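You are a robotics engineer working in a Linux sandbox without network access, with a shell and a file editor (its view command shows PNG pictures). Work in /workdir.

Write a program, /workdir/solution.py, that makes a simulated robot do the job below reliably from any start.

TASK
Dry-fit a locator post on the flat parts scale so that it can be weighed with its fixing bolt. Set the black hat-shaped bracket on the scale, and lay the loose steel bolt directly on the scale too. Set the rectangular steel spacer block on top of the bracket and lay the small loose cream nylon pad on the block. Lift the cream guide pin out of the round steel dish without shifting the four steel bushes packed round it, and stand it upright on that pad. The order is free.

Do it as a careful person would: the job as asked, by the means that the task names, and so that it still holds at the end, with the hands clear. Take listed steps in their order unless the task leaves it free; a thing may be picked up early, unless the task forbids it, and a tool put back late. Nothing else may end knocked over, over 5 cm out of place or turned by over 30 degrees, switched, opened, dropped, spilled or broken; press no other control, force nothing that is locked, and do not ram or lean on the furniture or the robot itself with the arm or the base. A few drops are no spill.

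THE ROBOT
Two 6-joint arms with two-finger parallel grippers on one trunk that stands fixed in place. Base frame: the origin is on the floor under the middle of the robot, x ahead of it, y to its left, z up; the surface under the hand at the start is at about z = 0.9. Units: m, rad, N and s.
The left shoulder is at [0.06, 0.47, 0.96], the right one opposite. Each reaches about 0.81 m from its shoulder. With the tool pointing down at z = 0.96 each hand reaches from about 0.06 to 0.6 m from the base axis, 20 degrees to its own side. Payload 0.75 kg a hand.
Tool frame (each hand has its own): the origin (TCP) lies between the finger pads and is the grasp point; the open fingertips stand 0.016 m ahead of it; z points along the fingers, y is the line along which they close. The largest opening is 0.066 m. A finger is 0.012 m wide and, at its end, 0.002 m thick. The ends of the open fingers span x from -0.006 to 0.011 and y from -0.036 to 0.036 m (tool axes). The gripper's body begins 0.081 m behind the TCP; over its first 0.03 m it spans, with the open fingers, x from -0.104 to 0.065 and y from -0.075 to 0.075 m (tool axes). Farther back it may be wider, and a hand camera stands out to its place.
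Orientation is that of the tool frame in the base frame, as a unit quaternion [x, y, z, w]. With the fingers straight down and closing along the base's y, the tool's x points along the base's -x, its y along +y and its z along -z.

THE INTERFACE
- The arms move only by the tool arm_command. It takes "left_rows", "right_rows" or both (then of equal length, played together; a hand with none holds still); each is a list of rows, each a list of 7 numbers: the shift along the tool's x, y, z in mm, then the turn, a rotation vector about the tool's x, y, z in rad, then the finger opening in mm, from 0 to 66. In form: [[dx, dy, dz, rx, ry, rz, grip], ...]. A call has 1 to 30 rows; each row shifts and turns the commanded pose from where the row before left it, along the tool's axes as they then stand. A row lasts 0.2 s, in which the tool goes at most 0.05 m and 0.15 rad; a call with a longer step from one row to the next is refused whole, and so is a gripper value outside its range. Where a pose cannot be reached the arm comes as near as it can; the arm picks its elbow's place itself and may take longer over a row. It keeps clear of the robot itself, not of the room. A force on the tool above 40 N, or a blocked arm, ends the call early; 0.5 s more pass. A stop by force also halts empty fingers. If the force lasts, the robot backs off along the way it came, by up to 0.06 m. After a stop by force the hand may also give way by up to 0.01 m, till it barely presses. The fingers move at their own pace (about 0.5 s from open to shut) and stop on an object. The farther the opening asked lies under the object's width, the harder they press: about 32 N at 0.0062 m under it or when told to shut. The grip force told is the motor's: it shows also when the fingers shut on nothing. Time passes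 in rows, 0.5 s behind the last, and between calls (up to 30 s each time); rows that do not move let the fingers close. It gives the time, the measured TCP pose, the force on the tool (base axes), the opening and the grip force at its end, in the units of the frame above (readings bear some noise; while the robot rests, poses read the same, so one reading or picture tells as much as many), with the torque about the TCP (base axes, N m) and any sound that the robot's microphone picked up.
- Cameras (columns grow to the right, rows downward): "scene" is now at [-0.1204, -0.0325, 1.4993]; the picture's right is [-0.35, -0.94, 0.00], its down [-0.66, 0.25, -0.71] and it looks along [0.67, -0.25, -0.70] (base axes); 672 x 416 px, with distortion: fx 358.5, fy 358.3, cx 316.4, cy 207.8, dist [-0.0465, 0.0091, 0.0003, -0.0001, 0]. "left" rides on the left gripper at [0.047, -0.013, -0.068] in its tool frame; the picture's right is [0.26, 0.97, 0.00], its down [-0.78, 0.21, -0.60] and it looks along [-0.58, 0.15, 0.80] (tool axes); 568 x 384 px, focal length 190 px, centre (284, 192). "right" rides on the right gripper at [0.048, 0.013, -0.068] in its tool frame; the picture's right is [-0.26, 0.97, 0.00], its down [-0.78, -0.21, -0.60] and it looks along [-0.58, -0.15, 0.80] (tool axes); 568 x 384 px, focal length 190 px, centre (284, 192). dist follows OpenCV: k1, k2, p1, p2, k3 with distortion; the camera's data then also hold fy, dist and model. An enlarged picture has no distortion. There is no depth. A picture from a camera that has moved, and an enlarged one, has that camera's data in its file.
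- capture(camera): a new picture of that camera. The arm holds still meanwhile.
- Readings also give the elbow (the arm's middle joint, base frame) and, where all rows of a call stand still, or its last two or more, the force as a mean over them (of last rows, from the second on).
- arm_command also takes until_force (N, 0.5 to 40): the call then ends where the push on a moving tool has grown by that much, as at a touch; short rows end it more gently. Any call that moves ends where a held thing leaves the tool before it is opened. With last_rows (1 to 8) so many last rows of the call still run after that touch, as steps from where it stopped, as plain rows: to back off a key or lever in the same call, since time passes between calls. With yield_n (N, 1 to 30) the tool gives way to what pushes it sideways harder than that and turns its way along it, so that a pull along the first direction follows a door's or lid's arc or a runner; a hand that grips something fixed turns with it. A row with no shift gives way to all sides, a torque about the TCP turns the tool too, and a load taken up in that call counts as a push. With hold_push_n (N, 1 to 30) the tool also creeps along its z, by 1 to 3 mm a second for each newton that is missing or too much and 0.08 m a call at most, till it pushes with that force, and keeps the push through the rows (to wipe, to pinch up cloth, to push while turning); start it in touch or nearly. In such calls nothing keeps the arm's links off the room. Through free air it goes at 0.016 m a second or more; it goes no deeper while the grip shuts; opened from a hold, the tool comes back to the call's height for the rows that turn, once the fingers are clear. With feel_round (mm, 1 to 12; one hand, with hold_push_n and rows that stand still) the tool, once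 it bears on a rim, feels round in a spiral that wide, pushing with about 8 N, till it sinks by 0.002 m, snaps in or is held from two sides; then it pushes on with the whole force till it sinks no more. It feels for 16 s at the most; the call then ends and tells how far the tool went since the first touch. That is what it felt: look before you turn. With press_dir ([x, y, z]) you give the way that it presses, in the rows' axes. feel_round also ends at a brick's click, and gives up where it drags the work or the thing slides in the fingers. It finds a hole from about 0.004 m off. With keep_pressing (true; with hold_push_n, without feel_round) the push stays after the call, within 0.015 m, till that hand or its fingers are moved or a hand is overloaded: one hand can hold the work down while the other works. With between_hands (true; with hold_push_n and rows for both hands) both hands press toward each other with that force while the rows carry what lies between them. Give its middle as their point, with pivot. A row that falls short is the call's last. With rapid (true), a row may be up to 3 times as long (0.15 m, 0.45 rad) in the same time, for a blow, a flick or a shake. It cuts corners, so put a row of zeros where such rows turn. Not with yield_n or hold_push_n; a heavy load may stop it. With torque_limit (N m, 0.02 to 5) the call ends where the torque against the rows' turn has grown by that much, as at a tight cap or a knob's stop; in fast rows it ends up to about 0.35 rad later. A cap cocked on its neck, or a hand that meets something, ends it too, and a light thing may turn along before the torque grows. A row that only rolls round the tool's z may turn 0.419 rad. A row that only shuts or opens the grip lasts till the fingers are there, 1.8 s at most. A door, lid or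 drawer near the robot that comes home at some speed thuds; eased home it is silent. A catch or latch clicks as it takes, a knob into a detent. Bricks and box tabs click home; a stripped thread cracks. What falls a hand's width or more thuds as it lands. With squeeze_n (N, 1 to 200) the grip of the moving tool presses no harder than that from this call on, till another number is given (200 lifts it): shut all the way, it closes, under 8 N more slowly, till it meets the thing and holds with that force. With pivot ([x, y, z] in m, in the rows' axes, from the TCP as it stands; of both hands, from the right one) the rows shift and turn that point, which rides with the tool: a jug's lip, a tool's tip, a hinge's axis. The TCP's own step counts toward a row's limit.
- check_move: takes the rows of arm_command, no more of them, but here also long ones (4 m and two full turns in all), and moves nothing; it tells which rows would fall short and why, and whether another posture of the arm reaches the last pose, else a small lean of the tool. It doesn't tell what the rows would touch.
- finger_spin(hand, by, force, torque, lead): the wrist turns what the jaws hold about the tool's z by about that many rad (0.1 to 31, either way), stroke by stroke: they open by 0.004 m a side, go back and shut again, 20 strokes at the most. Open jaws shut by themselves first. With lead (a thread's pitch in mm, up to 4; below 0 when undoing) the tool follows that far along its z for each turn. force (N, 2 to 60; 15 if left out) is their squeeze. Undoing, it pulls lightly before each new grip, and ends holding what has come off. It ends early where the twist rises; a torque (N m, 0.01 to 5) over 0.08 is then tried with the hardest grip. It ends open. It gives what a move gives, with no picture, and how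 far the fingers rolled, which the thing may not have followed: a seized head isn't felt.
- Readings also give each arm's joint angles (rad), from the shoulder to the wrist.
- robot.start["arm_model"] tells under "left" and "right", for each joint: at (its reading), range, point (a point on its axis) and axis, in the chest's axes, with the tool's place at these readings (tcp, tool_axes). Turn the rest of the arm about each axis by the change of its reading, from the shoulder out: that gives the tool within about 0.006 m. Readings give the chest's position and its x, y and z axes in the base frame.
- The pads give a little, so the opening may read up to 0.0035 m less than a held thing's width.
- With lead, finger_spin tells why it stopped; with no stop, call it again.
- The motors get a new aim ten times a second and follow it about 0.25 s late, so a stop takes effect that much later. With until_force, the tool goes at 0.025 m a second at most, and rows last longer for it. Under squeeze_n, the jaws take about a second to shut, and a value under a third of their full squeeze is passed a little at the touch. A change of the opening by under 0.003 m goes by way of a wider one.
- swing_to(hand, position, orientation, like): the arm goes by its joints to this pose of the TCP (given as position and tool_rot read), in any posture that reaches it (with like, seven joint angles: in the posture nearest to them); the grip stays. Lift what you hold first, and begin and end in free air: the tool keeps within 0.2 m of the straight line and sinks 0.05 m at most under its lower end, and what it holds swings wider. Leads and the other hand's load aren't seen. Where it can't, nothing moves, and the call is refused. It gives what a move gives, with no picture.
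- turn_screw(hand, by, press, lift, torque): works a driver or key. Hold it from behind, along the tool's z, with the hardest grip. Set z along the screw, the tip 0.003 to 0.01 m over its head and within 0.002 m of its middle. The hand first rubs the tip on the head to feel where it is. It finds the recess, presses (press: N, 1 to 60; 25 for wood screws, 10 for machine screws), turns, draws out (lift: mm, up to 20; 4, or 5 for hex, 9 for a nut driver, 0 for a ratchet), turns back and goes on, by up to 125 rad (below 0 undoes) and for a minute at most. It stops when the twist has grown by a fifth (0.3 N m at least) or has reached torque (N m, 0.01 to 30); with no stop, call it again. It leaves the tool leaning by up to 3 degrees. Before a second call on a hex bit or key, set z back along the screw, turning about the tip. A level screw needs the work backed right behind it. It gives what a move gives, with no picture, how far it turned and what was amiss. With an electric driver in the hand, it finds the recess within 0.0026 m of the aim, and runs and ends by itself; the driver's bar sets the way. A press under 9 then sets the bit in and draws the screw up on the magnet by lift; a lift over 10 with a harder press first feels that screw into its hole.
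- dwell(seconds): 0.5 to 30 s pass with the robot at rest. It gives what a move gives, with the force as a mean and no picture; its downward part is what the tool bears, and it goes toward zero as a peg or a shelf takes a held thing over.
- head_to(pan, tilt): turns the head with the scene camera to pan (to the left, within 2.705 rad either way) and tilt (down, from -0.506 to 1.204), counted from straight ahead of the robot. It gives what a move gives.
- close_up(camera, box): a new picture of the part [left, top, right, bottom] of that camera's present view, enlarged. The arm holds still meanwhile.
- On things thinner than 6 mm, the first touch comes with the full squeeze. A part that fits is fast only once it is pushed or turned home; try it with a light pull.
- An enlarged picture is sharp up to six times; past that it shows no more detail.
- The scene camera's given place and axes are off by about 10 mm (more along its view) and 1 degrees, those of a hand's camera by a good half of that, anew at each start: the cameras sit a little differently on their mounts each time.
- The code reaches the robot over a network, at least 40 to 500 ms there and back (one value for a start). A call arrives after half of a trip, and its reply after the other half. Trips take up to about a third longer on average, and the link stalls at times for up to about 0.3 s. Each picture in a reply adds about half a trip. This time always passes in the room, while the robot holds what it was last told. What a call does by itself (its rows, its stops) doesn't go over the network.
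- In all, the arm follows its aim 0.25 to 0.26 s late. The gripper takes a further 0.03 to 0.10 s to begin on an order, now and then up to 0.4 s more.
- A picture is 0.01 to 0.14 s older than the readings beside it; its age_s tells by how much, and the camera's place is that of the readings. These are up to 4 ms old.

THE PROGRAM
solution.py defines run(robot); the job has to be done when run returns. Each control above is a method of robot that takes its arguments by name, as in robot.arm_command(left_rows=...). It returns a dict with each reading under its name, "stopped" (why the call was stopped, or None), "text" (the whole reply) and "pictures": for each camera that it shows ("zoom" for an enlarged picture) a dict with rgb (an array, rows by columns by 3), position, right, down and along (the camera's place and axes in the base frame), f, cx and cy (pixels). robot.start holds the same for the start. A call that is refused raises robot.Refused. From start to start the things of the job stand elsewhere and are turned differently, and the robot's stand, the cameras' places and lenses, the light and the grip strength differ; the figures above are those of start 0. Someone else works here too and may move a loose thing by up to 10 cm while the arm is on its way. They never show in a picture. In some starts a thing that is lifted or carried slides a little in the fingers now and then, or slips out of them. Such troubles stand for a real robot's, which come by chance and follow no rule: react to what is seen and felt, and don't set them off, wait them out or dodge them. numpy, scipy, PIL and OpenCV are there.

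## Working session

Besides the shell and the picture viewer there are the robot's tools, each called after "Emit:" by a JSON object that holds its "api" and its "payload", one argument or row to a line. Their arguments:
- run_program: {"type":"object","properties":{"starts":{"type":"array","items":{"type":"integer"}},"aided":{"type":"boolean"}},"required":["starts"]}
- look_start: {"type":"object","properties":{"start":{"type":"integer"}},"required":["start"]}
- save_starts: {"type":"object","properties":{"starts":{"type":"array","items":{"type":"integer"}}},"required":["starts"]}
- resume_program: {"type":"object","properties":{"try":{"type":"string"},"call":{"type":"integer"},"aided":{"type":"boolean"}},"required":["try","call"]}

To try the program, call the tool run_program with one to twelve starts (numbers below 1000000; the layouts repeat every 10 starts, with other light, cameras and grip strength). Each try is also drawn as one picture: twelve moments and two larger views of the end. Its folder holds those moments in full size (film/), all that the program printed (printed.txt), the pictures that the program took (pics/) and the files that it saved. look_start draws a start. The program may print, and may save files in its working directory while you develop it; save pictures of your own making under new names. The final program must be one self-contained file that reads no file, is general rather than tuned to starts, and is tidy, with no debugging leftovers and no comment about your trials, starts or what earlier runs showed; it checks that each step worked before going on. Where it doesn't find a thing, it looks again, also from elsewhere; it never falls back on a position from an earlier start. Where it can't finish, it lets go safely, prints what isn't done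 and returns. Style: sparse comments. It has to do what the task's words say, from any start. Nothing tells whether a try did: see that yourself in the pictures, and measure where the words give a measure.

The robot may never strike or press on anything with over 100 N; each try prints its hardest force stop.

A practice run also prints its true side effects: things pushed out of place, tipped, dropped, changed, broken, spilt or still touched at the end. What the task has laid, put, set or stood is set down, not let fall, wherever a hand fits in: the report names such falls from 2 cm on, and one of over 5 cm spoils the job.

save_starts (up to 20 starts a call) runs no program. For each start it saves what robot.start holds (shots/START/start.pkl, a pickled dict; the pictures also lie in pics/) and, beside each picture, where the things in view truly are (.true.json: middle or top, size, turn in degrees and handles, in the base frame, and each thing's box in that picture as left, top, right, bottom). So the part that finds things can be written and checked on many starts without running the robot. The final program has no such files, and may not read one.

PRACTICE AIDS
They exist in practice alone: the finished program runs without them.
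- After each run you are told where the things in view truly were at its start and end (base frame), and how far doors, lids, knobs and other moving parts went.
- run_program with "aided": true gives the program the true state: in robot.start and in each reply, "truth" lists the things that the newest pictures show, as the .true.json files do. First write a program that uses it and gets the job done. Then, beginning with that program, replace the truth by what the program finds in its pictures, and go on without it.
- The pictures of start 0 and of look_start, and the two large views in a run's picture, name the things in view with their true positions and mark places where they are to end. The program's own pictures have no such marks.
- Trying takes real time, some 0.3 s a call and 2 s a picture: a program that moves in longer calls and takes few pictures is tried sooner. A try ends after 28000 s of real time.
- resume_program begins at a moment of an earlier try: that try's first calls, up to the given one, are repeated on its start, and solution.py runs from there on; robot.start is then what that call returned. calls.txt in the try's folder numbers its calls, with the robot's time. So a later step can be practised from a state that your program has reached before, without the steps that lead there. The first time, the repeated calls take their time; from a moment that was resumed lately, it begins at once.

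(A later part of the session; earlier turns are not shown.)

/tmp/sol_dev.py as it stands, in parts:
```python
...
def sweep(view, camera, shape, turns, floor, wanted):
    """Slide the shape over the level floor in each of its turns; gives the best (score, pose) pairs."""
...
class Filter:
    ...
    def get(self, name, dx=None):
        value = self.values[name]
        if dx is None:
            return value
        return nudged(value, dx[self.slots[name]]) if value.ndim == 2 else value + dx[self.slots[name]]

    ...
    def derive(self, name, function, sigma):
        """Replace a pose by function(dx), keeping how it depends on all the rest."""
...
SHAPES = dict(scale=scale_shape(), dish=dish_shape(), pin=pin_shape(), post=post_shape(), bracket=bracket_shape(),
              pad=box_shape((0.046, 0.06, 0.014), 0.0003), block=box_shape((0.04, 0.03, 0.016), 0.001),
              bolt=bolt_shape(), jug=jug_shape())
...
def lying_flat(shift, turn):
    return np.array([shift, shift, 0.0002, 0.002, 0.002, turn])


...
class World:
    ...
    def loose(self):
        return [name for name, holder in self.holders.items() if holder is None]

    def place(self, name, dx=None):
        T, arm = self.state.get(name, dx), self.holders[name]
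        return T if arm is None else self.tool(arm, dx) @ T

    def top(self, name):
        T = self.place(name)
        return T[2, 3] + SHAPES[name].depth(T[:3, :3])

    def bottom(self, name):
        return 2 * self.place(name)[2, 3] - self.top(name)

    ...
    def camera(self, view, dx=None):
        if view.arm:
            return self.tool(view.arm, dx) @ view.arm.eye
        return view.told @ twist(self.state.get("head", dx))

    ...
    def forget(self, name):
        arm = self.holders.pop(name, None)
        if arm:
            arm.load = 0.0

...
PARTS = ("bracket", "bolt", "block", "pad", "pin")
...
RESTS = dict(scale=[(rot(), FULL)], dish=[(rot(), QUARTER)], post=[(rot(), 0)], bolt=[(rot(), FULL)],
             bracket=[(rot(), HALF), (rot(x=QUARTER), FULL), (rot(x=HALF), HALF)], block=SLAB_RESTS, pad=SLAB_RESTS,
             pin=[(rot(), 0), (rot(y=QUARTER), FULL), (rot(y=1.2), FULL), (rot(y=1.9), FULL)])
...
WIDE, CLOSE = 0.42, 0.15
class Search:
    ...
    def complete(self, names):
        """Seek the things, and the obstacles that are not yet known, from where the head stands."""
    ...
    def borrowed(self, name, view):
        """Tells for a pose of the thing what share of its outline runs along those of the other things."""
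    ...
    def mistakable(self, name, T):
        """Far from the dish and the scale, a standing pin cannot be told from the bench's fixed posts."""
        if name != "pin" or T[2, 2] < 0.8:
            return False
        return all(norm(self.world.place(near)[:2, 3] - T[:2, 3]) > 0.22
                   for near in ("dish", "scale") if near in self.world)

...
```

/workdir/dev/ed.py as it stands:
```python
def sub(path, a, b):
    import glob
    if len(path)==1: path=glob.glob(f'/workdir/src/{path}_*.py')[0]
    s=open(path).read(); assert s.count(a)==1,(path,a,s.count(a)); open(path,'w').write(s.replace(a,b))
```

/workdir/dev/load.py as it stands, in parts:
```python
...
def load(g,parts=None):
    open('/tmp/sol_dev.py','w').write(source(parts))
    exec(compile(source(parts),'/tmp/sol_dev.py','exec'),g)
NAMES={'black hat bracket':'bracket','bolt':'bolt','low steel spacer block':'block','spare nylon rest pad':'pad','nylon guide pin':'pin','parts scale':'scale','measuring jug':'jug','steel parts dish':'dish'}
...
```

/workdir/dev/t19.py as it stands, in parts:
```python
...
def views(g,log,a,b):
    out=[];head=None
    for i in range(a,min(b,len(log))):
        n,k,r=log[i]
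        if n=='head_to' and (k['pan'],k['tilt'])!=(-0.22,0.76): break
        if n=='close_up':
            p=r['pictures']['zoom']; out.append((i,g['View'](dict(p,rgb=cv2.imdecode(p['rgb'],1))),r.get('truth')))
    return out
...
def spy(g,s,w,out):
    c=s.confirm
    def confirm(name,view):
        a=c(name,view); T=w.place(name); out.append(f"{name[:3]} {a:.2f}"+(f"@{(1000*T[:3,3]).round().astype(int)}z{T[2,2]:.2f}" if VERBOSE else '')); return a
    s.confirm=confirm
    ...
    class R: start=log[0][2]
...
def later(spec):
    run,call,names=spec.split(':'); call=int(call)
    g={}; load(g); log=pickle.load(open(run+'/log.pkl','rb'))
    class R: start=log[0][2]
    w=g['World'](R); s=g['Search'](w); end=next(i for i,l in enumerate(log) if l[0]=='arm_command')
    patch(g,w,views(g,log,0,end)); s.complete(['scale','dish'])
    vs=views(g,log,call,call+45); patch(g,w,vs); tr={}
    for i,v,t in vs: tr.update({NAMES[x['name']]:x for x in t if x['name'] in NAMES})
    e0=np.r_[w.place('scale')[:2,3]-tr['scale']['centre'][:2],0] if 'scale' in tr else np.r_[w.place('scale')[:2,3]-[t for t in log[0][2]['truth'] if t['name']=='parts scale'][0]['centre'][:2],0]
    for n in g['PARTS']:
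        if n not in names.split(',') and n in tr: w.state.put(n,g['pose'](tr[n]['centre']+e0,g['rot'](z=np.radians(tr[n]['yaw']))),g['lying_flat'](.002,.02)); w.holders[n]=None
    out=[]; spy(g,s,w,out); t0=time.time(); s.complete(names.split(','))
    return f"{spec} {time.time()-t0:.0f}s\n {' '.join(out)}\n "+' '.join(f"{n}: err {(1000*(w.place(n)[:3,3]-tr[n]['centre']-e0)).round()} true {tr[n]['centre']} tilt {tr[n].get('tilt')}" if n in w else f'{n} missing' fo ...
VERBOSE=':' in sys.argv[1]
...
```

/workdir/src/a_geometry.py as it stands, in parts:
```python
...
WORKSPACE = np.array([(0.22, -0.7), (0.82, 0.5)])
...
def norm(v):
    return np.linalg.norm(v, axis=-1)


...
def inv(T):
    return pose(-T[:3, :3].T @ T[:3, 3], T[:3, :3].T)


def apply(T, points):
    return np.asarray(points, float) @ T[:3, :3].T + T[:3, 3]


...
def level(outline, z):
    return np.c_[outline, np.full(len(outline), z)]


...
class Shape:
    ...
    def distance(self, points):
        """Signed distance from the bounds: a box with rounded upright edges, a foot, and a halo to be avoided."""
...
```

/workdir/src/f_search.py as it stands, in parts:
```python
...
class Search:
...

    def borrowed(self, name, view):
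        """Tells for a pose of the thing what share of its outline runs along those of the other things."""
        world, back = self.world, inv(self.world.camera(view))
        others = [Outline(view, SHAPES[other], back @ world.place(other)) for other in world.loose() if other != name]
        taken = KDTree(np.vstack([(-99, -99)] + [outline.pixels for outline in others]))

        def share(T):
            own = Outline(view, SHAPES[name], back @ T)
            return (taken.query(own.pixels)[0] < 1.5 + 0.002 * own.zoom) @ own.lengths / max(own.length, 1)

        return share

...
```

```bash
cd /workdir && cat src/b_vision.py
```

```text
# ---------------------------------------------------------------- pictures

class View:
    """A picture with its lens, and the edges in it."""

    BINS = 12

    def __init__(self, picture, arm=None):
        self.arm = arm
        self.rgb = picture["rgb"]
        self.height, self.width = self.rgb.shape[:2]
        u, _, v = np.linalg.svd(np.array([picture["right"], picture["down"], picture["along"]]).T)
        self.told = pose(picture["position"], u @ v)
        self.focal = np.array([picture["f"], picture.get("fy", picture["f"])])
        self.centre = np.array([picture["cx"], picture["cy"]]) - 0.5
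        self.dist = picture.get("dist")
        self.image = cv2.GaussianBlur(self.rgb.astype(np.float32), (0, 0), 0.7) + 20
        self.oriented = None
        self.fields, self.plans = {}, {}

    def pixels(self, points):
        q = points[..., :2] / np.maximum(points[..., 2:], 1e-3)
        if self.dist is not None:
            r2 = (q * q).sum(-1, keepdims=True).clip(0, 3)
            q = q * (1 + self.dist[0] * r2 + self.dist[1] * r2 * r2)
        return q * self.focal + self.centre

    def shows(self, points):
        u = self.pixels(points)
        return (points[..., 2] > 0.01) & (u > 3).all(-1) & (u < (self.width - 4, self.height - 4)).all(-1)

    def off_centre(self, point):
        return norm(self.pixels(point) / (self.width, self.height) - 0.5)

    def ground(self, camera, u, z):
        """Where the rays through the pixels u meet the level z; far off where they don't."""
        rays = level((np.atleast_2d(u) - self.centre) / self.focal, 1.0) @ camera[:3, :3].T
        return camera[:3, 3] + rays * ((camera[2, 3] - z) / np.maximum(-rays[:, 2:], 1e-3))

    def from_above(self, camera, z, size):
        """The bench as seen from the same place looking straight down, and the part that truly shows."""
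        if (z, size) not in self.plans:
            corners = self.ground(camera, lattice((0, self.width), (0, self.height), (0, 0), 1e4)[:, :2], z)[:, :2]
            low = np.maximum(corners.min(0), WORKSPACE[0] - 0.15)
            high = np.minimum(corners.max(0), WORKSPACE[1] + 0.15)
            if (high - low < 0.1).any():
                return None, None
            x, y = np.mgrid[high[0]:low[0]:-size, high[1]:low[1]:-size]
            points = apply(inv(camera), np.dstack([x, y, np.full_like(x, z)]))
            rgb = cv2.remap(self.rgb, self.pixels(points).astype(np.float32), None, cv2.INTER_LINEAR,
                            borderMode=cv2.BORDER_REPLICATE)
            cy, cx = (high - camera[:2, 3]) / size + 0.5
            plan = View(dict(rgb=rgb, position=camera[:3, 3], right=(0, -1, 0), down=(-1, 0, 0), along=(0, 0, -1),
                             f=(camera[2, 3] - z) / size, cx=cx, cy=cy))
            self.plans = {(z, size): (plan, self.shows(points))}
        return self.plans[z, size]

    def field(self, slack):
        """For each direction, how much more of an edge lies within slack pixels than round about."""
        if self.oriented is None:
            gx, gy = (cv2.Sobel(np.log(self.image), cv2.CV_32F, *d, scale=0.25) for d in ((1, 0), (0, 1)))
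            xx, yy, xy = (gx * gx).mean(2), (gy * gy).mean(2), (gx * gy).mean(2)
            strength = (np.sqrt(xx + yy) - 0.02).clip(0)
            strength /= strength + 0.06
            angle = np.arctan2(2 * xy, xx - yy)
            along = [0.5 + 0.5 * np.cos(angle - b * 2 * np.pi / self.BINS) for b in range(self.BINS)]
            self.oriented = [strength * cv2.pow(share, 8) for share in along]
        if slack not in self.fields:
            disk = cv2.getStructuringElement(cv2.MORPH_ELLIPSE, (2 * slack + 1,) * 2)
            maps = [cv2.GaussianBlur(cv2.dilate(m, disk), (0, 0), 0.6 * slack) for m in self.oriented]
            maps = np.array([m - 0.7 * cv2.blur(m, (8 * slack + 17,) * 2) for m in maps])
            maps[:, [0, -1]] = maps[:, :, [0, -1]] = 0
            self.fields[slack] = maps
        return self.fields[slack]

    def bins(self, normals):
        return np.round(np.arctan2(normals[:, 1], normals[:, 0]) * self.BINS / np.pi).astype(int) % self.BINS

    def response(self, slack, u, normals):
        columns = (u[..., 0] + 0.5).clip(0, self.width - 1).astype(int)
        rows = (u[..., 1] + 0.5).clip(0, self.height - 1).astype(int)
        return self.field(slack).take((self.bins(normals) * self.height + rows) * self.width + columns)

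    def edges(self, u, normals, reach):
        """The offset to the best edge along each normal, and a weight that is zero where there is none."""
        steps = np.arange(-np.ceil(reach) - 2, np.ceil(reach) + 3)
        profile = 0
        for aside in (-1.5, 0, 1.5):
            line = (u + aside * normals[:, ::-1] * (1, -1))[:, None] + steps[:, None] * normals[:, None]
            profile += cv2.remap(self.image, line.astype(np.float32), None, cv2.INTER_LINEAR,
                                 borderMode=cv2.BORDER_REPLICATE) / 3
        slope = np.sqrt(((profile[:, 2:] - profile[:, :-2]) ** 2).mean(2))
        a, b, c, steps = slope[:, :-2], slope[:, 1:-1], slope[:, 2:], steps[2:-2]
        contrast = b / profile[:, 2:-2].mean(2)
        contrast[(b < a) | (b <= c) | (contrast < 0.03)] = 0
        best = np.arange(len(u)), (contrast / (contrast + 0.12) * np.exp(-1.4 * (steps / reach) ** 2)).argmax(1)
        a, b, c, contrast = a[best], b[best], c[best], contrast[best]
        fraction = np.clip(0.5 * (a - c) / np.minimum(a - 2 * b + c, -1e-6), -0.5, 0.5)
        return steps[best[1]] + fraction, contrast / (contrast + 0.06)


class Outline:
    """The edge points of one body that a view shows, and how they move with the body's own twist."""

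    def __init__(self, view, shape, seen, screens=()):
        self.seen = seen
        k = shape.seen_from(inv(seen)[:3, 3])
        k = k[view.shows(apply(seen, shape.points[k]))]
        for screen, S, margin in screens:
            k = k[~screen.hides(inv(S)[:3, 3], apply(inv(S) @ seen, shape.points[k]), margin)]
        self.points = shape.points[k]
        at = apply(seen, self.points)
        self.pixels = view.pixels(at)
        along = view.pixels(at + 1e-5 * shape.tangents[k] @ seen[:3, :3].T) - self.pixels
        self.lengths = np.minimum(norm(along) / 1e-5 * shape.step, 8)
        self.normals = unit(along)[:, ::-1] * (1, -1)
        self.zoom = view.focal[0] / at[:, 2]
        across = self.normals * self.zoom[:, None]
        pull = np.c_[across, -(across * at[:, :2]).sum(1) / at[:, 2]] @ seen[:3, :3]
        self.slopes = np.c_[pull, np.cross(self.points, pull) * (1, 1, not shape.round)]
        self.length = self.lengths.sum()

    def sample(self, most):
        """Indices spread evenly over the outline's length."""
        marks = np.linspace(0, self.length, int(np.clip(self.length / 6, 6, most)) + 2)[1:-1]
        return np.searchsorted(np.cumsum(self.lengths), marks)


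class Fit:
    """Fits bodies to a view's edges. layout(dx) gives their poses in the camera's frame, screens are what
    else may hide them, and root is a square root of the covariance that dx has beforehand."""

    SHORTEST = 25

    def __init__(self, view, shapes, layout, root, screens=()):
        self.view, self.shapes, self.layout, self.root, self.screens = view, shapes, layout, root, list(screens)
        self.z = np.zeros(root.shape[1])
        self.information = np.eye(len(self.z))
        self.linearise()
        self.seek()
        for reach in (5, 4, 3, 2, 2):
            self.refine(reach)
        self.shift = root @ self.z
        self.outlines = self.project()
        self.agreement = np.array([self.agrees(outline) for outline in self.outlines])

    def linearise(self):
        dx = self.root @ self.z
        back = np.linalg.inv(self.layout(dx))
        change = np.array([back @ self.layout(dx + step) for step in 1e-6 * np.eye(len(dx))]) / 1e-6
        self.rates = change[:, :, (0, 1, 2, 2, 0, 1), (3, 3, 3, 1, 2, 0)].transpose(1, 2, 0) @ self.root

    def project(self):
        bodies = [(shape, T, 0.0005) for shape, T in zip(self.shapes, self.layout(self.root @ self.z))]
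        return [Outline(self.view, shape, T, bodies[:i] + bodies[i + 1:] + self.screens)
                for i, (shape, T, _) in enumerate(bodies)]

    def usable(self):
        return [(o, rate) for o, rate in zip(self.project(), self.rates) if o.length > self.SHORTEST]

    def seek(self, count=2000, keep=40):
        """A random search along the directions that move the outlines by more than a few pixels."""
        moves = [o.slopes @ rate / np.sqrt(len(o.points)) for o, rate in self.usable()]
        if not moves:
            return
        _, spread, directions = np.linalg.svd(np.vstack(moves), full_matrices=False)
        if spread[0] < 3.5:
            return
        directions = directions[spread > 0.8][:10]
        random = np.random.default_rng(0)
        trials = 1.3 * random.normal(size=(count, len(directions)))
        trials[0] = 0
        for slack in [s for s in (12, 8, 4) for _ in range(2) if s < 1.5 * spread[0]] + [2, 2, 2]:
            scores, used = 0.0, 0
            for outline, rate in self.usable():
                k = outline.sample(70)
                moved = (trials @ directions - self.z) @ rate.T
                points = outline.points[k] + moved[:, None, :3] + np.cross(moved[:, None, 3:], outline.points[k])
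                u = self.view.pixels(apply(outline.seen, points))
                scores, used = scores + self.view.response(slack, u, outline.normals[k]).sum(1), used + len(k)
            best = trials[np.argsort(0.004 * (trials ** 2).sum(1) - scores / max(used, 1))[:keep]]
            self.z = best[0] @ directions
            a, b, c = best[random.integers(0, keep, (3, count))]
            trials = a + 0.5 * (b - c) + 0.025 * slack * random.normal(size=a.shape) * random.random((count, 1))
            trials[:keep] = best
        self.linearise()

    def refine(self, reach):
        parts = []
        for outline, rate in self.usable():
            offsets, weights = self.view.edges(outline.pixels, outline.normals, reach + 0.0005 * outline.zoom.mean())
            # Neighbouring points err alike, so a whole outline counts as a few dozen at the most.
            weights *= outline.lengths / max(12, outline.length / 40)
            parts.append((outline.slopes @ rate, offsets, weights, np.hypot(0.6, 0.0004 * outline.zoom)))
        if not parts:
            return
        slopes, offsets, weights, noise = map(np.concatenate, zip(*parts))
        step = np.zeros(len(self.z))
        for share in (1.0, 0.6, 0.4, 0.3):
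            width = np.maximum(share * reach, 1.5 * noise)
            w = weights / (1 + ((offsets - slopes @ step) / width) ** 2) ** 2 * (1.5 / width) ** 2
            self.information = np.eye(len(step)) + slopes.T @ (slopes * w[:, None])
            step = np.linalg.solve(self.information, slopes.T @ (w * offsets) - self.z)
        self.z = self.z + step

    def agrees(self, outline):
        """The share of an outline that lies on edges of its own direction; nan if too little shows."""
        if outline.length <= self.SHORTEST:
            return np.nan
        slack = 1 + 0.0006 * outline.zoom
        aside = outline.normals[:, ::-1] * (2, -2)
        (a, wa), (b, wb) = (self.view.edges(outline.pixels + s * aside, outline.normals, slack.mean() + 1)
                            for s in SIDES)
        found = (abs(a + b) < 2 * slack) & (abs(a - b) < 1.2) & (wa > 0) & (wb > 0)
        return found @ outline.lengths / outline.length

    def covariance(self):
        return self.root @ np.linalg.solve(self.information, self.root.T)


def sweep(view, camera, shape, turns, floor, wanted):
    """Slide the shape over the level floor in each of its turns; gives the best (score, pose) pairs."""
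    tall = shape.depth(turns[0])
    size = np.clip(norm(shape.half[:2]) / 40, 0.00125, 0.0025)
    plan, shown = view.from_above(camera, floor + tall, size)
    if plan is None:
        return []
    rows, columns = np.mgrid[:plan.height:2, :plan.width:2]
    spots = plan.ground(plan.told, np.c_[columns.ravel(), rows.ravel()], floor + tall)
    allowed = wanted(spots).reshape(rows.shape) & shown[::2, ::2]
    spots = spots.reshape(*rows.shape, 3)
    cell = int(np.clip(0.0028 * plan.focal[0] / tall, 6, 80))
    margin = 2 * cell
    field = np.pad(plan.field(2), ((0, 0), (margin, margin), (margin, margin)))
    windows = np.lib.stride_tricks.sliding_window_view(field, (margin, margin), (1, 2))[..., ::2, ::2]
    scores, best = np.zeros(rows.shape, np.float32), np.zeros(rows.shape, int)
    for i, j in itertools.product(range(0, len(rows), cell), range(0, len(rows[0]), cell)):
        part = np.s_[i:i + cell, j:j + cell]
        if not allowed[part].any():
            continue
        down, right = np.argwhere(allowed[part]).mean(0).astype(int)
        for n, R in enumerate(turns):
            outline = Outline(plan, shape, inv(plan.told) @ pose(spots[part][down, right], R))
            if outline.length > 2 * Fit.SHORTEST:
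                k = outline.sample(60)
                u, v = (outline.pixels[k].round().astype(int) + margin - (2 * right, 2 * down)).T
                score = windows[plan.bins(outline.normals[k]), v, u].mean(0)[:len(rows) - i, :len(rows[0]) - j]
                best[part][score > scores[part]] = n
                scores[part] = np.maximum(scores[part], score * allowed[part])
    peaks = np.argwhere((scores == cv2.dilate(scores, np.ones((13, 13)))) & (scores > 0.15))
    hits = [(scores[i, j], pose(spots[i, j], turns[best[i, j]])) for i, j in peaks]
    return sorted(hits, key=lambda hit: -hit[0])[:8]


def tinted_spot(view, camera, shape, wanted):
    """Where on the bench a clear, greenish body stands out most: (score, pose)."""
    tint = np.log(cv2.GaussianBlur(view.image, (0, 0), 3)) @ (-0.7, 1.0, -0.3)
    spots = lattice(*WORKSPACE.T, (BENCH + shape.half[2],) * 2, 0.007)
    spots = spots[wanted(spots) & view.shows(apply(inv(camera), spots))]
    hull = np.r_[level(ring(0.048, 16), -shape.half[2]), level(ring(0.06, 16), shape.half[2])]
    best = (-1, None)
    for spot in spots:
        u = view.pixels(apply(inv(camera), hull + spot))
        u = cv2.convexHull(u.astype(np.float32))[:, 0]
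        u = np.vstack([u + share * (np.roll(u, 1, 0) - u) for share in (0, 0.3, 0.6)])
        u = (u + np.multiply.outer(SIDES, 6 * unit(u - u.mean(0)))).astype(int)
        inside, outside = tint[u[..., 1].clip(0, view.height - 1), u[..., 0].clip(0, view.width - 1)]
        score = (inside - outside).clip(-0.015, 0.015).mean()
        if score > best[0]:
            best = (score, pose(spot))
    return best
```

```bash
cd /workdir && cat > /tmp/e1.py <<'EOF'
import sys
sys.path.insert(0,'dev')
from ed import sub
sub('e','''        self.looked_from = {}
''','''        self.looked_from = {}
        self.lost_at = collections.defaultdict(list)
''')
sub('e','''    def forget(self, name):
        arm = self.holders.pop(name, None)
        if arm:
            arm.load = 0.0
''','''    def forget(self, name):
        self.lost_at[name].append(self.place(name)[:3, 3])
        arm = self.holders.pop(name)
        if arm:
            arm.load = 0.0
''')
sub('e','''        self.state.derive(name, settled, sigma)
        self.forget(name)
        self.holders[name] = None
''','''        self.state.derive(name, settled, sigma)
        self.holders[name].load = 0.0
        self.holders[name] = None
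''')
sub('f','''    def vacant(self, floor, support=None):
        """Tells for points whether a thing could lie there on that level."""
''','''    def haunts(self, name):
        """The places near which a thing may have come to rest in any way."""
        world = self.world
        return world.lost_at[name] + [world.place(home)[:3, 3] for home in ["dish"] * (name == "pin") if home in world]

    def vacant(self, floor, support, near):
        """Tells for points whether a thing could lie there on that level, and near one of the places, if any."""
''')
sub('f','''            for name in world.loose():
                if name != "jug" and world.top''','''            if near:
                free &= np.any([norm(points[:, :2] - place[:2]) < STRAY for place in near], 0)
            for name in world.loose():
                if name != "jug" and world.top''')
sub('f','''    def mistakable(self, name, T):
        """Far from the dish and the scale, a standing pin cannot be told from the bench's fixed posts."""
        if name != "pin" or T[2, 2] < 0.8:
            return False
        return all(norm(self.world.place(near)[:2, 3] - T[:2, 3]) > 0.22
                   for near in ("dish", "scale") if near in self.world)

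    def hits(self, name, views, rests, supports):''','''    def hits(self, name, views, rests, supports, near):''')
sub('f','''self.vacant(floor, support))
                found += [(score * (1 - borrowed(T)), view, T) for score, T in hits if not self.mistakable(name, T)]''','''self.vacant(floor, support, near))
                found += [(score * (1 - borrowed(T)), view, T) for score, T in hits]''')
sub('f','''        world, flat = self.world, lying_flat(0.005, 0.1)
''','''        world, flat, near = self.world, lying_flat(0.005, 0.1), self.haunts(name)
''')
sub('f','''        for some in (views[:1], views[1:]):
            for view, T in self.hits(name, some, RESTS[name][:1], [None])[:3]:
                yield view, T, flat
        if name in PARTS:
''','''        # A standing pin looks like the bench's fixed posts, so it is not sought far and wide.
        for some in (views[:1], views[1:]) * (name != "pin"):
            for view, T in self.hits(name, some, RESTS[name][:1], [None], None)[:3]:
                yield view, T, flat
        if name in PARTS and near:
''')
sub('f','''self.hits(name, views, RESTS[name], supports)[:6]''','''self.hits(name, views, RESTS[name], supports, near)[:6]''')
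sub('f','''            world.state = before
            world.forget(name)
''','''            world.state = before
            del world.holders[name]
''')
sub('f','''WIDE, CLOSE = 0.42, 0.15
''','''WIDE, CLOSE = 0.42, 0.15
STRAY = 0.2
''')
EOF
python3 /tmp/e1.py && cat dev/load.py dev/hooks.py && tail -5 runs/014_start34/printed.txt; ls runs | tail -30
```

```text
import glob,pickle,sys,cv2,numpy as np
np.set_printoptions(suppress=True,linewidth=190,precision=4)
def source(parts=None):
    return ''.join(open(f).read() for f in sorted(glob.glob('/workdir/src/*.py')) if parts is None or f.split('/')[-1][0] in parts)
def load(g,parts=None):
    open('/tmp/sol_dev.py','w').write(source(parts))
    exec(compile(source(parts),'/tmp/sol_dev.py','exec'),g)
NAMES={'black hat bracket':'bracket','bolt':'bolt','low steel spacer block':'block','spare nylon rest pad':'pad','nylon guide pin':'pin','parts scale':'scale','measuring jug':'jug','steel parts dish':'dish'}
def draw(view,outlines,k=2,crop=None):
    im=cv2.resize(view.rgb[...,::-1],None,fx=k,fy=k,interpolation=cv2.INTER_CUBIC)
    for o in outlines:
        for u in o.pixels: cv2.circle(im,(int((u[0]+.5)*k),int((u[1]+.5)*k)),1 if k>1 else 0,(0,0,255),-1)
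    return im


# ======== DEV HOOKS (not part of the final program)
import pickle as _pk, time as _time, traceback as _tb, os as _os, sys as _sys
np.set_printoptions(suppress=True, linewidth=200, precision=1)
_NAMES={'black hat bracket':'bracket','bolt':'bolt','low steel spacer block':'block','spare nylon rest pad':'pad','nylon guide pin':'pin','parts scale':'scale'}
class _Log:
    def __init__(s, robot):
        s._r=robot; s.start=robot.start; s.Refused=robot.Refused; s.log=[('start',{},robot.start)]; s.truth={}; s.last=robot.start
    def __getattr__(s, name):
        def f(**k):
            t0=_time.time()
            try: r=getattr(s._r,name)(**k); _G['rt'][name]=_G['rt'].get(name,0)+_time.time()-t0
            except s.Refused as e:
                s.log.append((name,k,str(e))); raise
            rr=dict(r)
            rr['pictures']={c:dict(p,rgb=cv2.imencode('.png',p['rgb'],[cv2.IMWRITE_PNG_COMPRESSION,1])[1]) for c,p in r.get('pictures',{}).items()}
            s.log.append((name,k,rr))
            if 'left_position' in r: s.last=r
            for t in r.get('truth',[]) or []:
                if t['name'] in _NAMES: s.truth[_NAMES[t['name']]]=(t,len(s.log))
            return r
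        return f
_G={'rt':{},'n':0,'draw':False,'out':[]}
def _say(*a):
    _G['out'].append(f"[{len(_G['log'].log)-1}] "+' '.join(str(x) for x in a))
    if _G.get('echo'): _sys.stdout.write(_G['out'][-1]+'\n')
_fit0=Fit.__init__
def _fit(self,*a,**k):
    _fit0(self,*a,**k); _G['fit']=self
Fit.__init__=_fit
def _dump(view):
    if not _G['draw']: return
    im=view.rgb[...,::-1].copy()
    im=cv2.resize(im,None,fx=2,fy=2,interpolation=cv2.INTER_CUBIC)
    for o in _G['fit'].outlines:
        for u in o.pixels: cv2.circle(im,(int((u[0]+.5)*2),int((u[1]+.5)*2)),1,(0,0,255),-1)
    cv2.imwrite(f"{_G['draw']}/{len(_G['log'].log)-1:03d}.jpg",im)
_obs=World.observe
def _observe(self,view,*a,**k):
    pre={n:self.place(n) for n in self.holders}; pt=self.tool(view.arm) if view.arm else None
    r=_obs(self,view,*a,**k); s=''
    for n,v in list(r.items()):
        if v!=v: continue
        s+=f' {n} {v:.2f}'
        t=_G['log'].truth.get(n)
        if t and t[1]==len(_G['log'].log) and n in self.holders and n!='scale': s+=str(1000*(self.place(n)[:3,3]-t[0]['centre']))
        if self.holders.get(n) is not None:
            d=inv(pt)@pre[n]; e=self.state.get(n); s+=f' inhand{1000*(e[:3,3]-d[:3,3])}{np.degrees(rotvec(e[:3,:3]@d[:3,:3].T))}'
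    if view.arm: T=self.tool(view.arm); s+=f' | tool moved {1000*(T[:3,3]-pt[:3,3])}{np.degrees(rotvec(T[:3,:3]@pt[:3,:3].T))}'
    _say('see',view.arm.side if view.arm else 'head',s)
    if r: _dump(view)
    return r
World.observe=_observe
_fe=World.fit_eye
def _fit_eye(self,view):
    r=_fe(self,view); _say('eye',r,_G['fit'].agreement*100,_G['fit'].shift*1000); _dump(view); return r
World.fit_eye=_fit_eye
_dr=Arm.drive
def _drive(self,path,pace,free=True):
    q0=self.q; b0=self.bias.copy()
    try: _dr(self,path,pace,free)
    finally:
        d=self.pose(self.q)[:3,3]-self.pose(path[-1])[:3,3]
        _say('drive',self.side,f'{1000*norm(self.pose(q0)[:3,3]-self.pose(path[-1])[:3,3]):.0f}mm miss',1000*d,'q',1000*(self.q-path[-1]),'F',np.array(_G['log'].last[self.side+'_ft_force']))
        if self.aim is not None: _G.setdefault('lag',[]).append((self.side,q0,np.array(path),self.aim,self.q,pace,free,b0,self.load))
Arm.drive=_drive
_fi=Arm.fingers
def _fingers(self,*a,**k):
    try: _fi(self,*a,**k)
    finally: _say('fingers',a,self.opening,_G['log'].last[self.side+'_finger_force'])
Arm.fingers=_fingers
_pl=Planner.placing
def _placing(self,arm,name,support,grasps):
    r=_pl(self,arm,name,support,grasps)
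    if r:
        T=self.world.place(name)@r[1].hold; S=self.seat(support)@r[2]@r[1].hold
        f=lambda T:f"{1000*T[:3,3]} pitch {np.degrees(np.arctan2(-T[2,0],-T[2,2])):.0f} yaw {np.degrees(heading(T[:,1])-np.pi/2):.0f}"
        _say('plan',name,arm.side,f'cost {r[0]:.1f} ({r[1].cost:.1f}) w {r[1].width}',f(T),'->',f(S))
    return r
Planner.placing=_placing
_tr=Trouble.__init__
def _trouble(self,*a):
    _tr(self,*a); _say('TROUBLE',*a)
Trouble.__init__=_trouble
_run=run
def run(robot):
    log=_G['log']=_Log(robot); t0=_time.time()
    try: _run(log)
    except Exception: print(_tb.format_exc()[-1500:])
    finally:
        if not _G.get('replay'):
            _pk.dump(log.log,open('log.pkl','wb')); _pk.dump(_G.get('lag',[]),open('lag.pkl','wb')); open('trace.txt','w').write('\n'.join(_G['out'])+'\n')
        print('calls',len(log.log),'real',round(_time.time()-t0),{k:round(v) for k,v in _G['rt'].items() if v>5},[l for l in _G['out'] if 'TROUBLE' in l])
the pin has shifted
the right arm did not get where it was sent
the right arm stopped: stopped in row 16 (right hand): the force on the tool passed its limit at 46 N (the readings are from after the stop); the commanded pose is now the measured one
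not done: the pin is not on the pad
calls 303 real 1088 {'swing_to': 11, 'capture': 62, 'close_up': 202, 'arm_command': 521} ['[87] TROUBLE the right arm stopped: stopped in row 17 (right hand): the held thing left the tool; the commanded pose is now the measured one', '[145] TROUBLE injected drop', '[166] TROUBLE the pin has shifted', '[179] TROUBLE the right arm did not get where it was sent', '[180] TROUBLE the right arm stopped: stopped in row 3 (right hand): the force on the tool passed its limit at 43 N (the readings are from after the stop); the commanded pose is now the measured one', '[183] TROUBLE the right arm stopped: stopped in row 13 (right hand): the force on the tool passed its limit at 43 N (the readings are from after the stop); the commanded pose is now the measured one', "[184] TROUBLE the right arm stopped: stopped in row 10 (right hand): the force on the tool changed by as much as was asked; the commanded pose now lies on the row's line, as far along as the tool got", '[203] TROUBLE the pin is not where it was', '[227] TROUBLE the pin has shifted', '[240] TROUBLE the right arm did not get where it was sent', '[241] TROUBLE the right arm stopped: stopped in row 4 (right hand): the force on the tool passed its limit at 43 N (the readings are from after the stop); the commanded pose is now the measured one', '[244] TROUBLE the right arm stopped: stopped in row 16 (right hand): the force on the tool passed its limit at 46 N (the readings are from after the stop); the commanded pose is now the measured one', "[245] TROUBLE the right arm stopped: stopped in row 10 (right hand): the force on the tool changed by as much as was asked; the commanded pose now lies on the row's line, as far along as the tool got", '[268] TROUBLE the pin has shifted', '[280] TROUBLE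 the right arm did not get where it was sent', '[281] TROUBLE the right arm stopped: stopped in row 4 (right hand): the force on the tool passed its limit at 45 N (the readings are from after the stop); the commanded pose is now the measured one', '[284] TROUBLE the right arm stopped: stopped in row 16 (right hand): the force on the tool passed its limit at 46 N (the readings are from after the stop); the commanded pose is now the measured one', "[285] TROUBLE the right arm stopped: stopped in row 10 (right hand): the force on the tool changed by as much as was asked; the commanded pose now lies on the row's line, as far along as the tool got"]
010_start2
010_start4
011_start1
011_start2
011_start3
011_start6
012_start11
012_start12
012_start5
012_start7
012_start8
012_start9
013_start20
013_start21
013_start22
013_start23
013_start24
013_start25
013_start26
013_start27
013_start28
013_start29
014_start30
014_start32
014_start33
014_start34
014_start35
014_start37
014_start38
014_start39
```

View /workdir/start0/pics/000_scene.png

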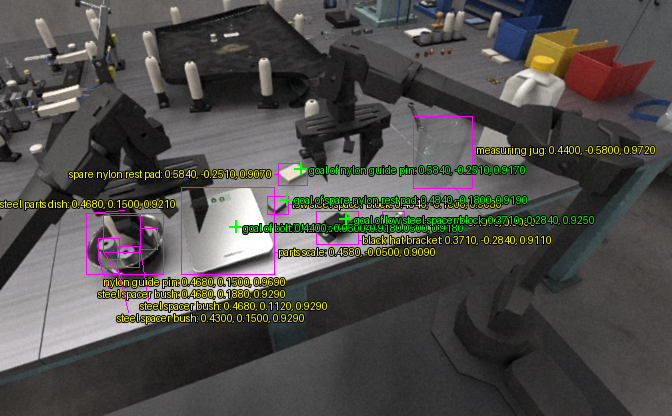

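```bash
cd /workdir && python3 - <<'EOF'
s=open('dev/t19.py').read()
s=s.replace("""    out=[]; spy(g,s,w,out); t0=time.time(); s.complete(names.split(','))
""","""    for n in names.split(','):
        seen=[x['centre'] for l in log[:call-5] if isinstance(l[2],dict) for x in l[2].get('truth') or [] if NAMES.get(x['name'])==n]
        w.lost_at[n].append(np.array(seen[-1]))
    out=[]; spy(g,s,w,out); t0=time.time(); s.complete(names.split(','))
""")
open('dev/t19.py','w').write(s)
EOF
export OMP_NUM_THREADS=1; time python3 dev/t19.py runs/014_start33:121:pin,pad runs/014_start34:146:pin runs/014_start30:54:bolt 2>&1 | cut -c1-1200
```

```text
runs/014_start33:121:pin,pad 83s
 pin 0.00@[525  80 969]z1.00 pin 0.96@[360   7 918]z-0.00 pad 0.55@[ 806 -395  907]z1.00 pad 0.40@[ 768 -381  907]z1.00 pad 0.16@[512 -12 907]z1.00 pad 0.36@[799 392 907]z1.00 pad 0.40@[761 279 907]z1.00 pad nan@[613 375 907]z1.00 pad 0.41@[275 -64 919]z0.83 pad 0.34@[275 -46 919]z0.83 pad 0.28@[300  -7 919]z0.83 pad 0.58@[ 275 -190  919]z0.83 pad 0.24@[300 -11 919]z0.83 pad 0.35@[275 -83 919]z0.83 pad 0.42@[273 -64 921]z0.82 pad 0.32@[274 -43 923]z0.85 pad 0.00@[300  -7 919]z0.83 pad 0.58@[ 272 -189  922]z0.82 pad 0.25@[301 -11 916]z0.83 pad 0.35@[272 -82 922]z0.82
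 pin: err [-1.  1.  1.] true [0.356, 0.011, 0.917] tilt 91 pad missing
runs/014_start34:146:pin 47s
 pin 0.00@[453 139 969]z1.00 pin 0.25@[324 263 935]z-0.32 pin 0.11@[323 260 937]z0.36 pin 0.78@[477  21 955]z0.36
 pin: err [-5.  0.  8.] true [0.482, 0.032, 0.947] tilt 78
runs/014_start30:54:bolt 24s
 bol 0.00@[260 -72 908]z1.00 bol 0.00@[260 -72 908]z1.00 bol 0.00@[ 260 -114  908]z1.00 bol 0.00@[ 260 -114  908]z1.00 bol 0.56@[ 766 -435  908]z1.00 bol 0.48@[ 767 -440  908]z1.00 bol 0.62@[ 312 -506  909]z1.00 bol 0.44@[ 311 -506  909]z1.00 bol 0.38@[664 474 908]z1.00 bol 0.00@[665 473 908]z1.00 bol 0.00@[817 268 908]z1.00 bol 0.33@[817 268 908]z1.00 bol 0.62@[ 312 -506  908]z1.00 bol 0.45@[ 311 -506  908]z1.00 bol 0.46@[ 328 -552  908]z1.00 bol 0.00@[ 330 -553  908]z1.00 bol 0.00@[ 260 -575  908]z1.00 bol 0.00@[ 260 -575  908]z1.00 bol 0.30@[ 258 -419  908]z1.00 bol 0.00@[ 260 -419  908]z1.00 bol 0.00@[ 260 -329  908]z1.00 bol 0.00@[ 260 -329  908]z1.00 bol 0.00@[ 260 -262  908]z1.00 bol 0.00@[ 260 -262  908]z1.00
 bolt: err [-2.  2. -0.] true [0.321, -0.505, 0.909] tilt 0
real	1m32.285s
user	2m6.893s
sys	0m16.485s
```

```bash
cd /workdir && python3 - <<'EOF'
import pickle,cv2,numpy as np,sys
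sys.path.insert(0,'dev')
from load import *
log=pickle.load(open('runs/014_start33/log.pkl','rb'))
ims=[]
for i in range(121,135):
    n,k,r=log[i]
    if n=='close_up':
        t={NAMES.get(x['name']):(x['centre'],x.get('yaw'),x.get('tilt')) for x in r['truth'] if x['name'] in NAMES}
        print(i,k['box'],{a:t[a] for a in ('pad','block','bracket','pin') if a in t})
        ims.append(cv2.imdecode(r['pictures']['zoom']['rgb'],1)[...,::-1])
print(len(ims),ims[0].shape)
cv2.imwrite('view/a.png',np.vstack([np.hstack(ims[i:i+2]) for i in (0,2)]))
EOF
```

```text
125 [255, 177, 346, 233] {'pad': ([0.456, -0.14, 0.944], 179.0, 43), 'block': ([0.453, -0.097, 0.948], 89.0, 0), 'bracket': ([0.452, -0.096, 0.929], 90.0, 0), 'pin': ([0.356, 0.011, 0.917], 153.0, 91)}
126 [255, 181, 346, 237] {'pad': ([0.456, -0.14, 0.944], 179.0, 43), 'block': ([0.453, -0.097, 0.948], 89.0, 0), 'bracket': ([0.452, -0.096, 0.929], 90.0, 0), 'pin': ([0.356, 0.011, 0.917], 153.0, 91)}
127 [268, 167, 359, 224] {'pad': ([0.456, -0.14, 0.944], 179.0, 43), 'block': ([0.453, -0.097, 0.948], 89.0, 0), 'bracket': ([0.452, -0.096, 0.929], 90.0, 0), 'pin': ([0.356, 0.011, 0.917], 153.0, 91)}
128 [165, 169, 297, 250] {'pad': ([0.456, -0.14, 0.944], 179.0, 43), 'block': ([0.453, -0.097, 0.948], 89.0, 0), 'bracket': ([0.452, -0.096, 0.929], 90.0, 0), 'pin': ([0.356, 0.011, 0.917], 153.0, 91)}
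129 [200, 126, 456, 285] {'pad': ([0.456, -0.14, 0.944], 179.0, 43), 'block': ([0.453, -0.097, 0.948], 89.0, 0), 'bracket': ([0.452, -0.096, 0.929], 90.0, 0), 'pin': ([0.356, 0.011, 0.917], 153.0, 91)}
130 [86, 146, 342, 305] {'pad': ([0.456, -0.14, 0.944], 179.0, 43), 'block': ([0.453, -0.097, 0.948], 89.0, 0), 'bracket': ([0.452, -0.096, 0.929], 90.0, 0), 'pin': ([0.356, 0.011, 0.917], 153.0, 91)}
131 [289, 115, 545, 273] {'pad': ([0.456, -0.14, 0.944], 179.0, 43), 'block': ([0.453, -0.097, 0.948], 89.0, 0), 'bracket': ([0.452, -0.096, 0.929], 90.0, 0), 'pin': ([0.356, 0.011, 0.917], 153.0, 91)}
132 [218, 224, 310, 281] {'pad': ([0.456, -0.14, 0.944], 179.0, 43), 'block': ([0.453, -0.097, 0.948], 89.0, 0), 'bracket': ([0.452, -0.096, 0.929], 90.0, 0), 'pin': ([0.356, 0.011, 0.917], 153.0, 91)}
133 [90, 144, 182, 201] {'pad': ([0.456, -0.14, 0.944], 179.0, 43), 'block': ([0.453, -0.097, 0.948], 89.0, 0), 'bracket': ([0.452, -0.096, 0.929], 90.0, 0), 'pin': ([0.356, 0.011, 0.917], 153.0, 91)}
134 [256, 193, 347, 250] {'pad': ([0.456, -0.14, 0.944], 179.0, 43), 'block': ([0.453, -0.097, 0.948], 89.0, 0), 'bracket': ([0.452, -0.096, 0.929], 90.0, 0), 'pin': ([0.356, 0.011, 0.917], 153.0, 91)}
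10 (416, 672, 3)
```

View /workdir/view/a.png

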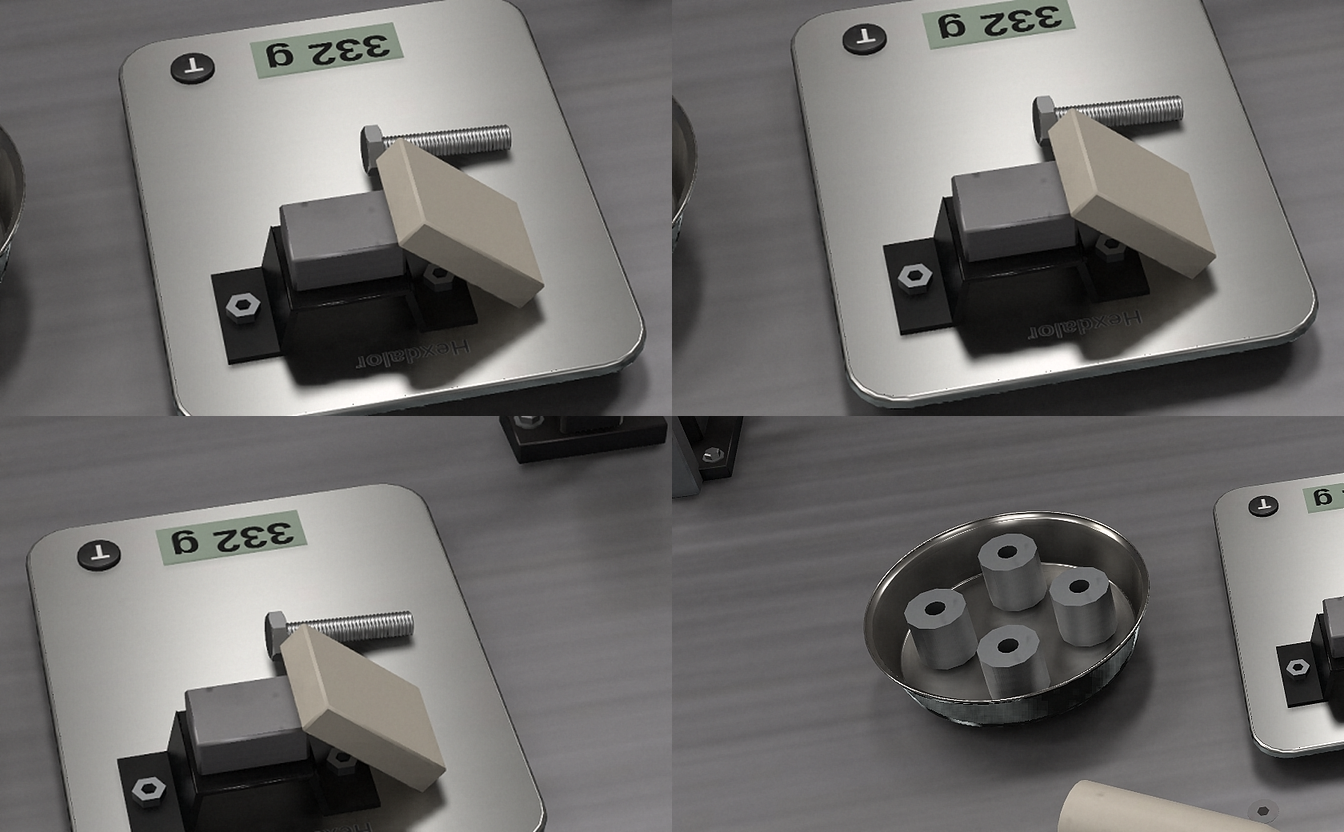

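```bash
cd /workdir && cat > /tmp/e1.py <<'EOF'
import sys
sys.path.insert(0,'dev')
from ed import sub
s=open('src/f_search.py').read()
a=s.index('    def vacant('); b=s.index('    def borrowed(')
sub('f',s[a:b],'''    def vacant(self, floor, support, near, gaps):
        """Tells for points whether they lie on that level, near one of the places, and within gaps of a neighbour."""
        world = self.world
        neighbours = [name for name in world.loose()
                      if name != "jug" and world.top(name) > floor + 0.005 > world.bottom(name)]

        def aside(name, points):
            return SHAPES[name].distance(apply(inv(world.place(name)), points) * (1, 1, 0))

        def test(points):
            gap = np.min([np.ones(len(points))] + [aside(name, points) for name in neighbours], 0)
            free = ((points[:, :2] > WORKSPACE[0]) & (points[:, :2] < WORKSPACE[1])).all(1)
            free &= (gap > gaps[0]) & (gap < gaps[1])
            if near:
                free &= np.any([norm(points[:, :2] - place[:2]) < STRAY for place in near], 0)
            return free & (aside(support, points) < 0.02) if support else free

        return test

''')
sub('f','''                hits = sweep(view, world.camera(view), shape, turns, floor, self.vacant(floor, support, near))
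''','''                leaning = abs(R[2]).max() < 0.99
                gaps = (-0.015, shape.half.max()) if leaning else (0.003, np.inf)
                hits = sweep(view, world.camera(view), shape, turns, floor, self.vacant(floor, support, near, gaps))
''')
EOF
python3 /tmp/e1.py; export OMP_NUM_THREADS=1; time python3 dev/t19.py runs/014_start33:121:pin,pad runs/014_start34:146:pin 2>&1 | cut -c1-1200
```

```text
runs/014_start33:121:pin,pad 66s
 pin 0.00@[525  80 969]z1.00 pin 0.96@[360   7 918]z-0.00 pad 0.55@[ 806 -395  907]z1.00 pad 0.40@[ 768 -381  907]z1.00 pad 0.16@[512 -12 907]z1.00 pad 0.36@[799 392 907]z1.00 pad 0.40@[761 279 907]z1.00 pad nan@[613 375 907]z1.00 pad 0.28@[300  -7 919]z0.83 pad 0.26@[284 -17 907]z1.00 pad 0.51@[ 481 -154  923]z0.83 pad 0.17@[ 468 -144  941]z0.83 pad 0.22@[540 -13 923]z0.83 pad 0.23@[515 -13 951]z1.00 pad 0.00@[300  -7 919]z0.83 pad 0.00@[283 -17 907]z1.00 pad 0.00@[ 483 -152  923]z0.83 pad 0.31@[ 465 -141  946]z0.81 pad 0.12@[542 -14 921]z0.86 pad 0.22@[516 -13 953]z0.99
 pin: err [-1.  1.  1.] true [0.356, 0.011, 0.917] tilt 91 pad missing
runs/014_start34:146:pin 35s
 pin 0.00@[453 139 969]z1.00 pin 0.90@[497  24 937]z0.36
 pin: err [ 15.   4. -10.] true [0.482, 0.032, 0.947] tilt 78
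real	1m12.954s
user	1m39.946s
sys	0m9.667s
```

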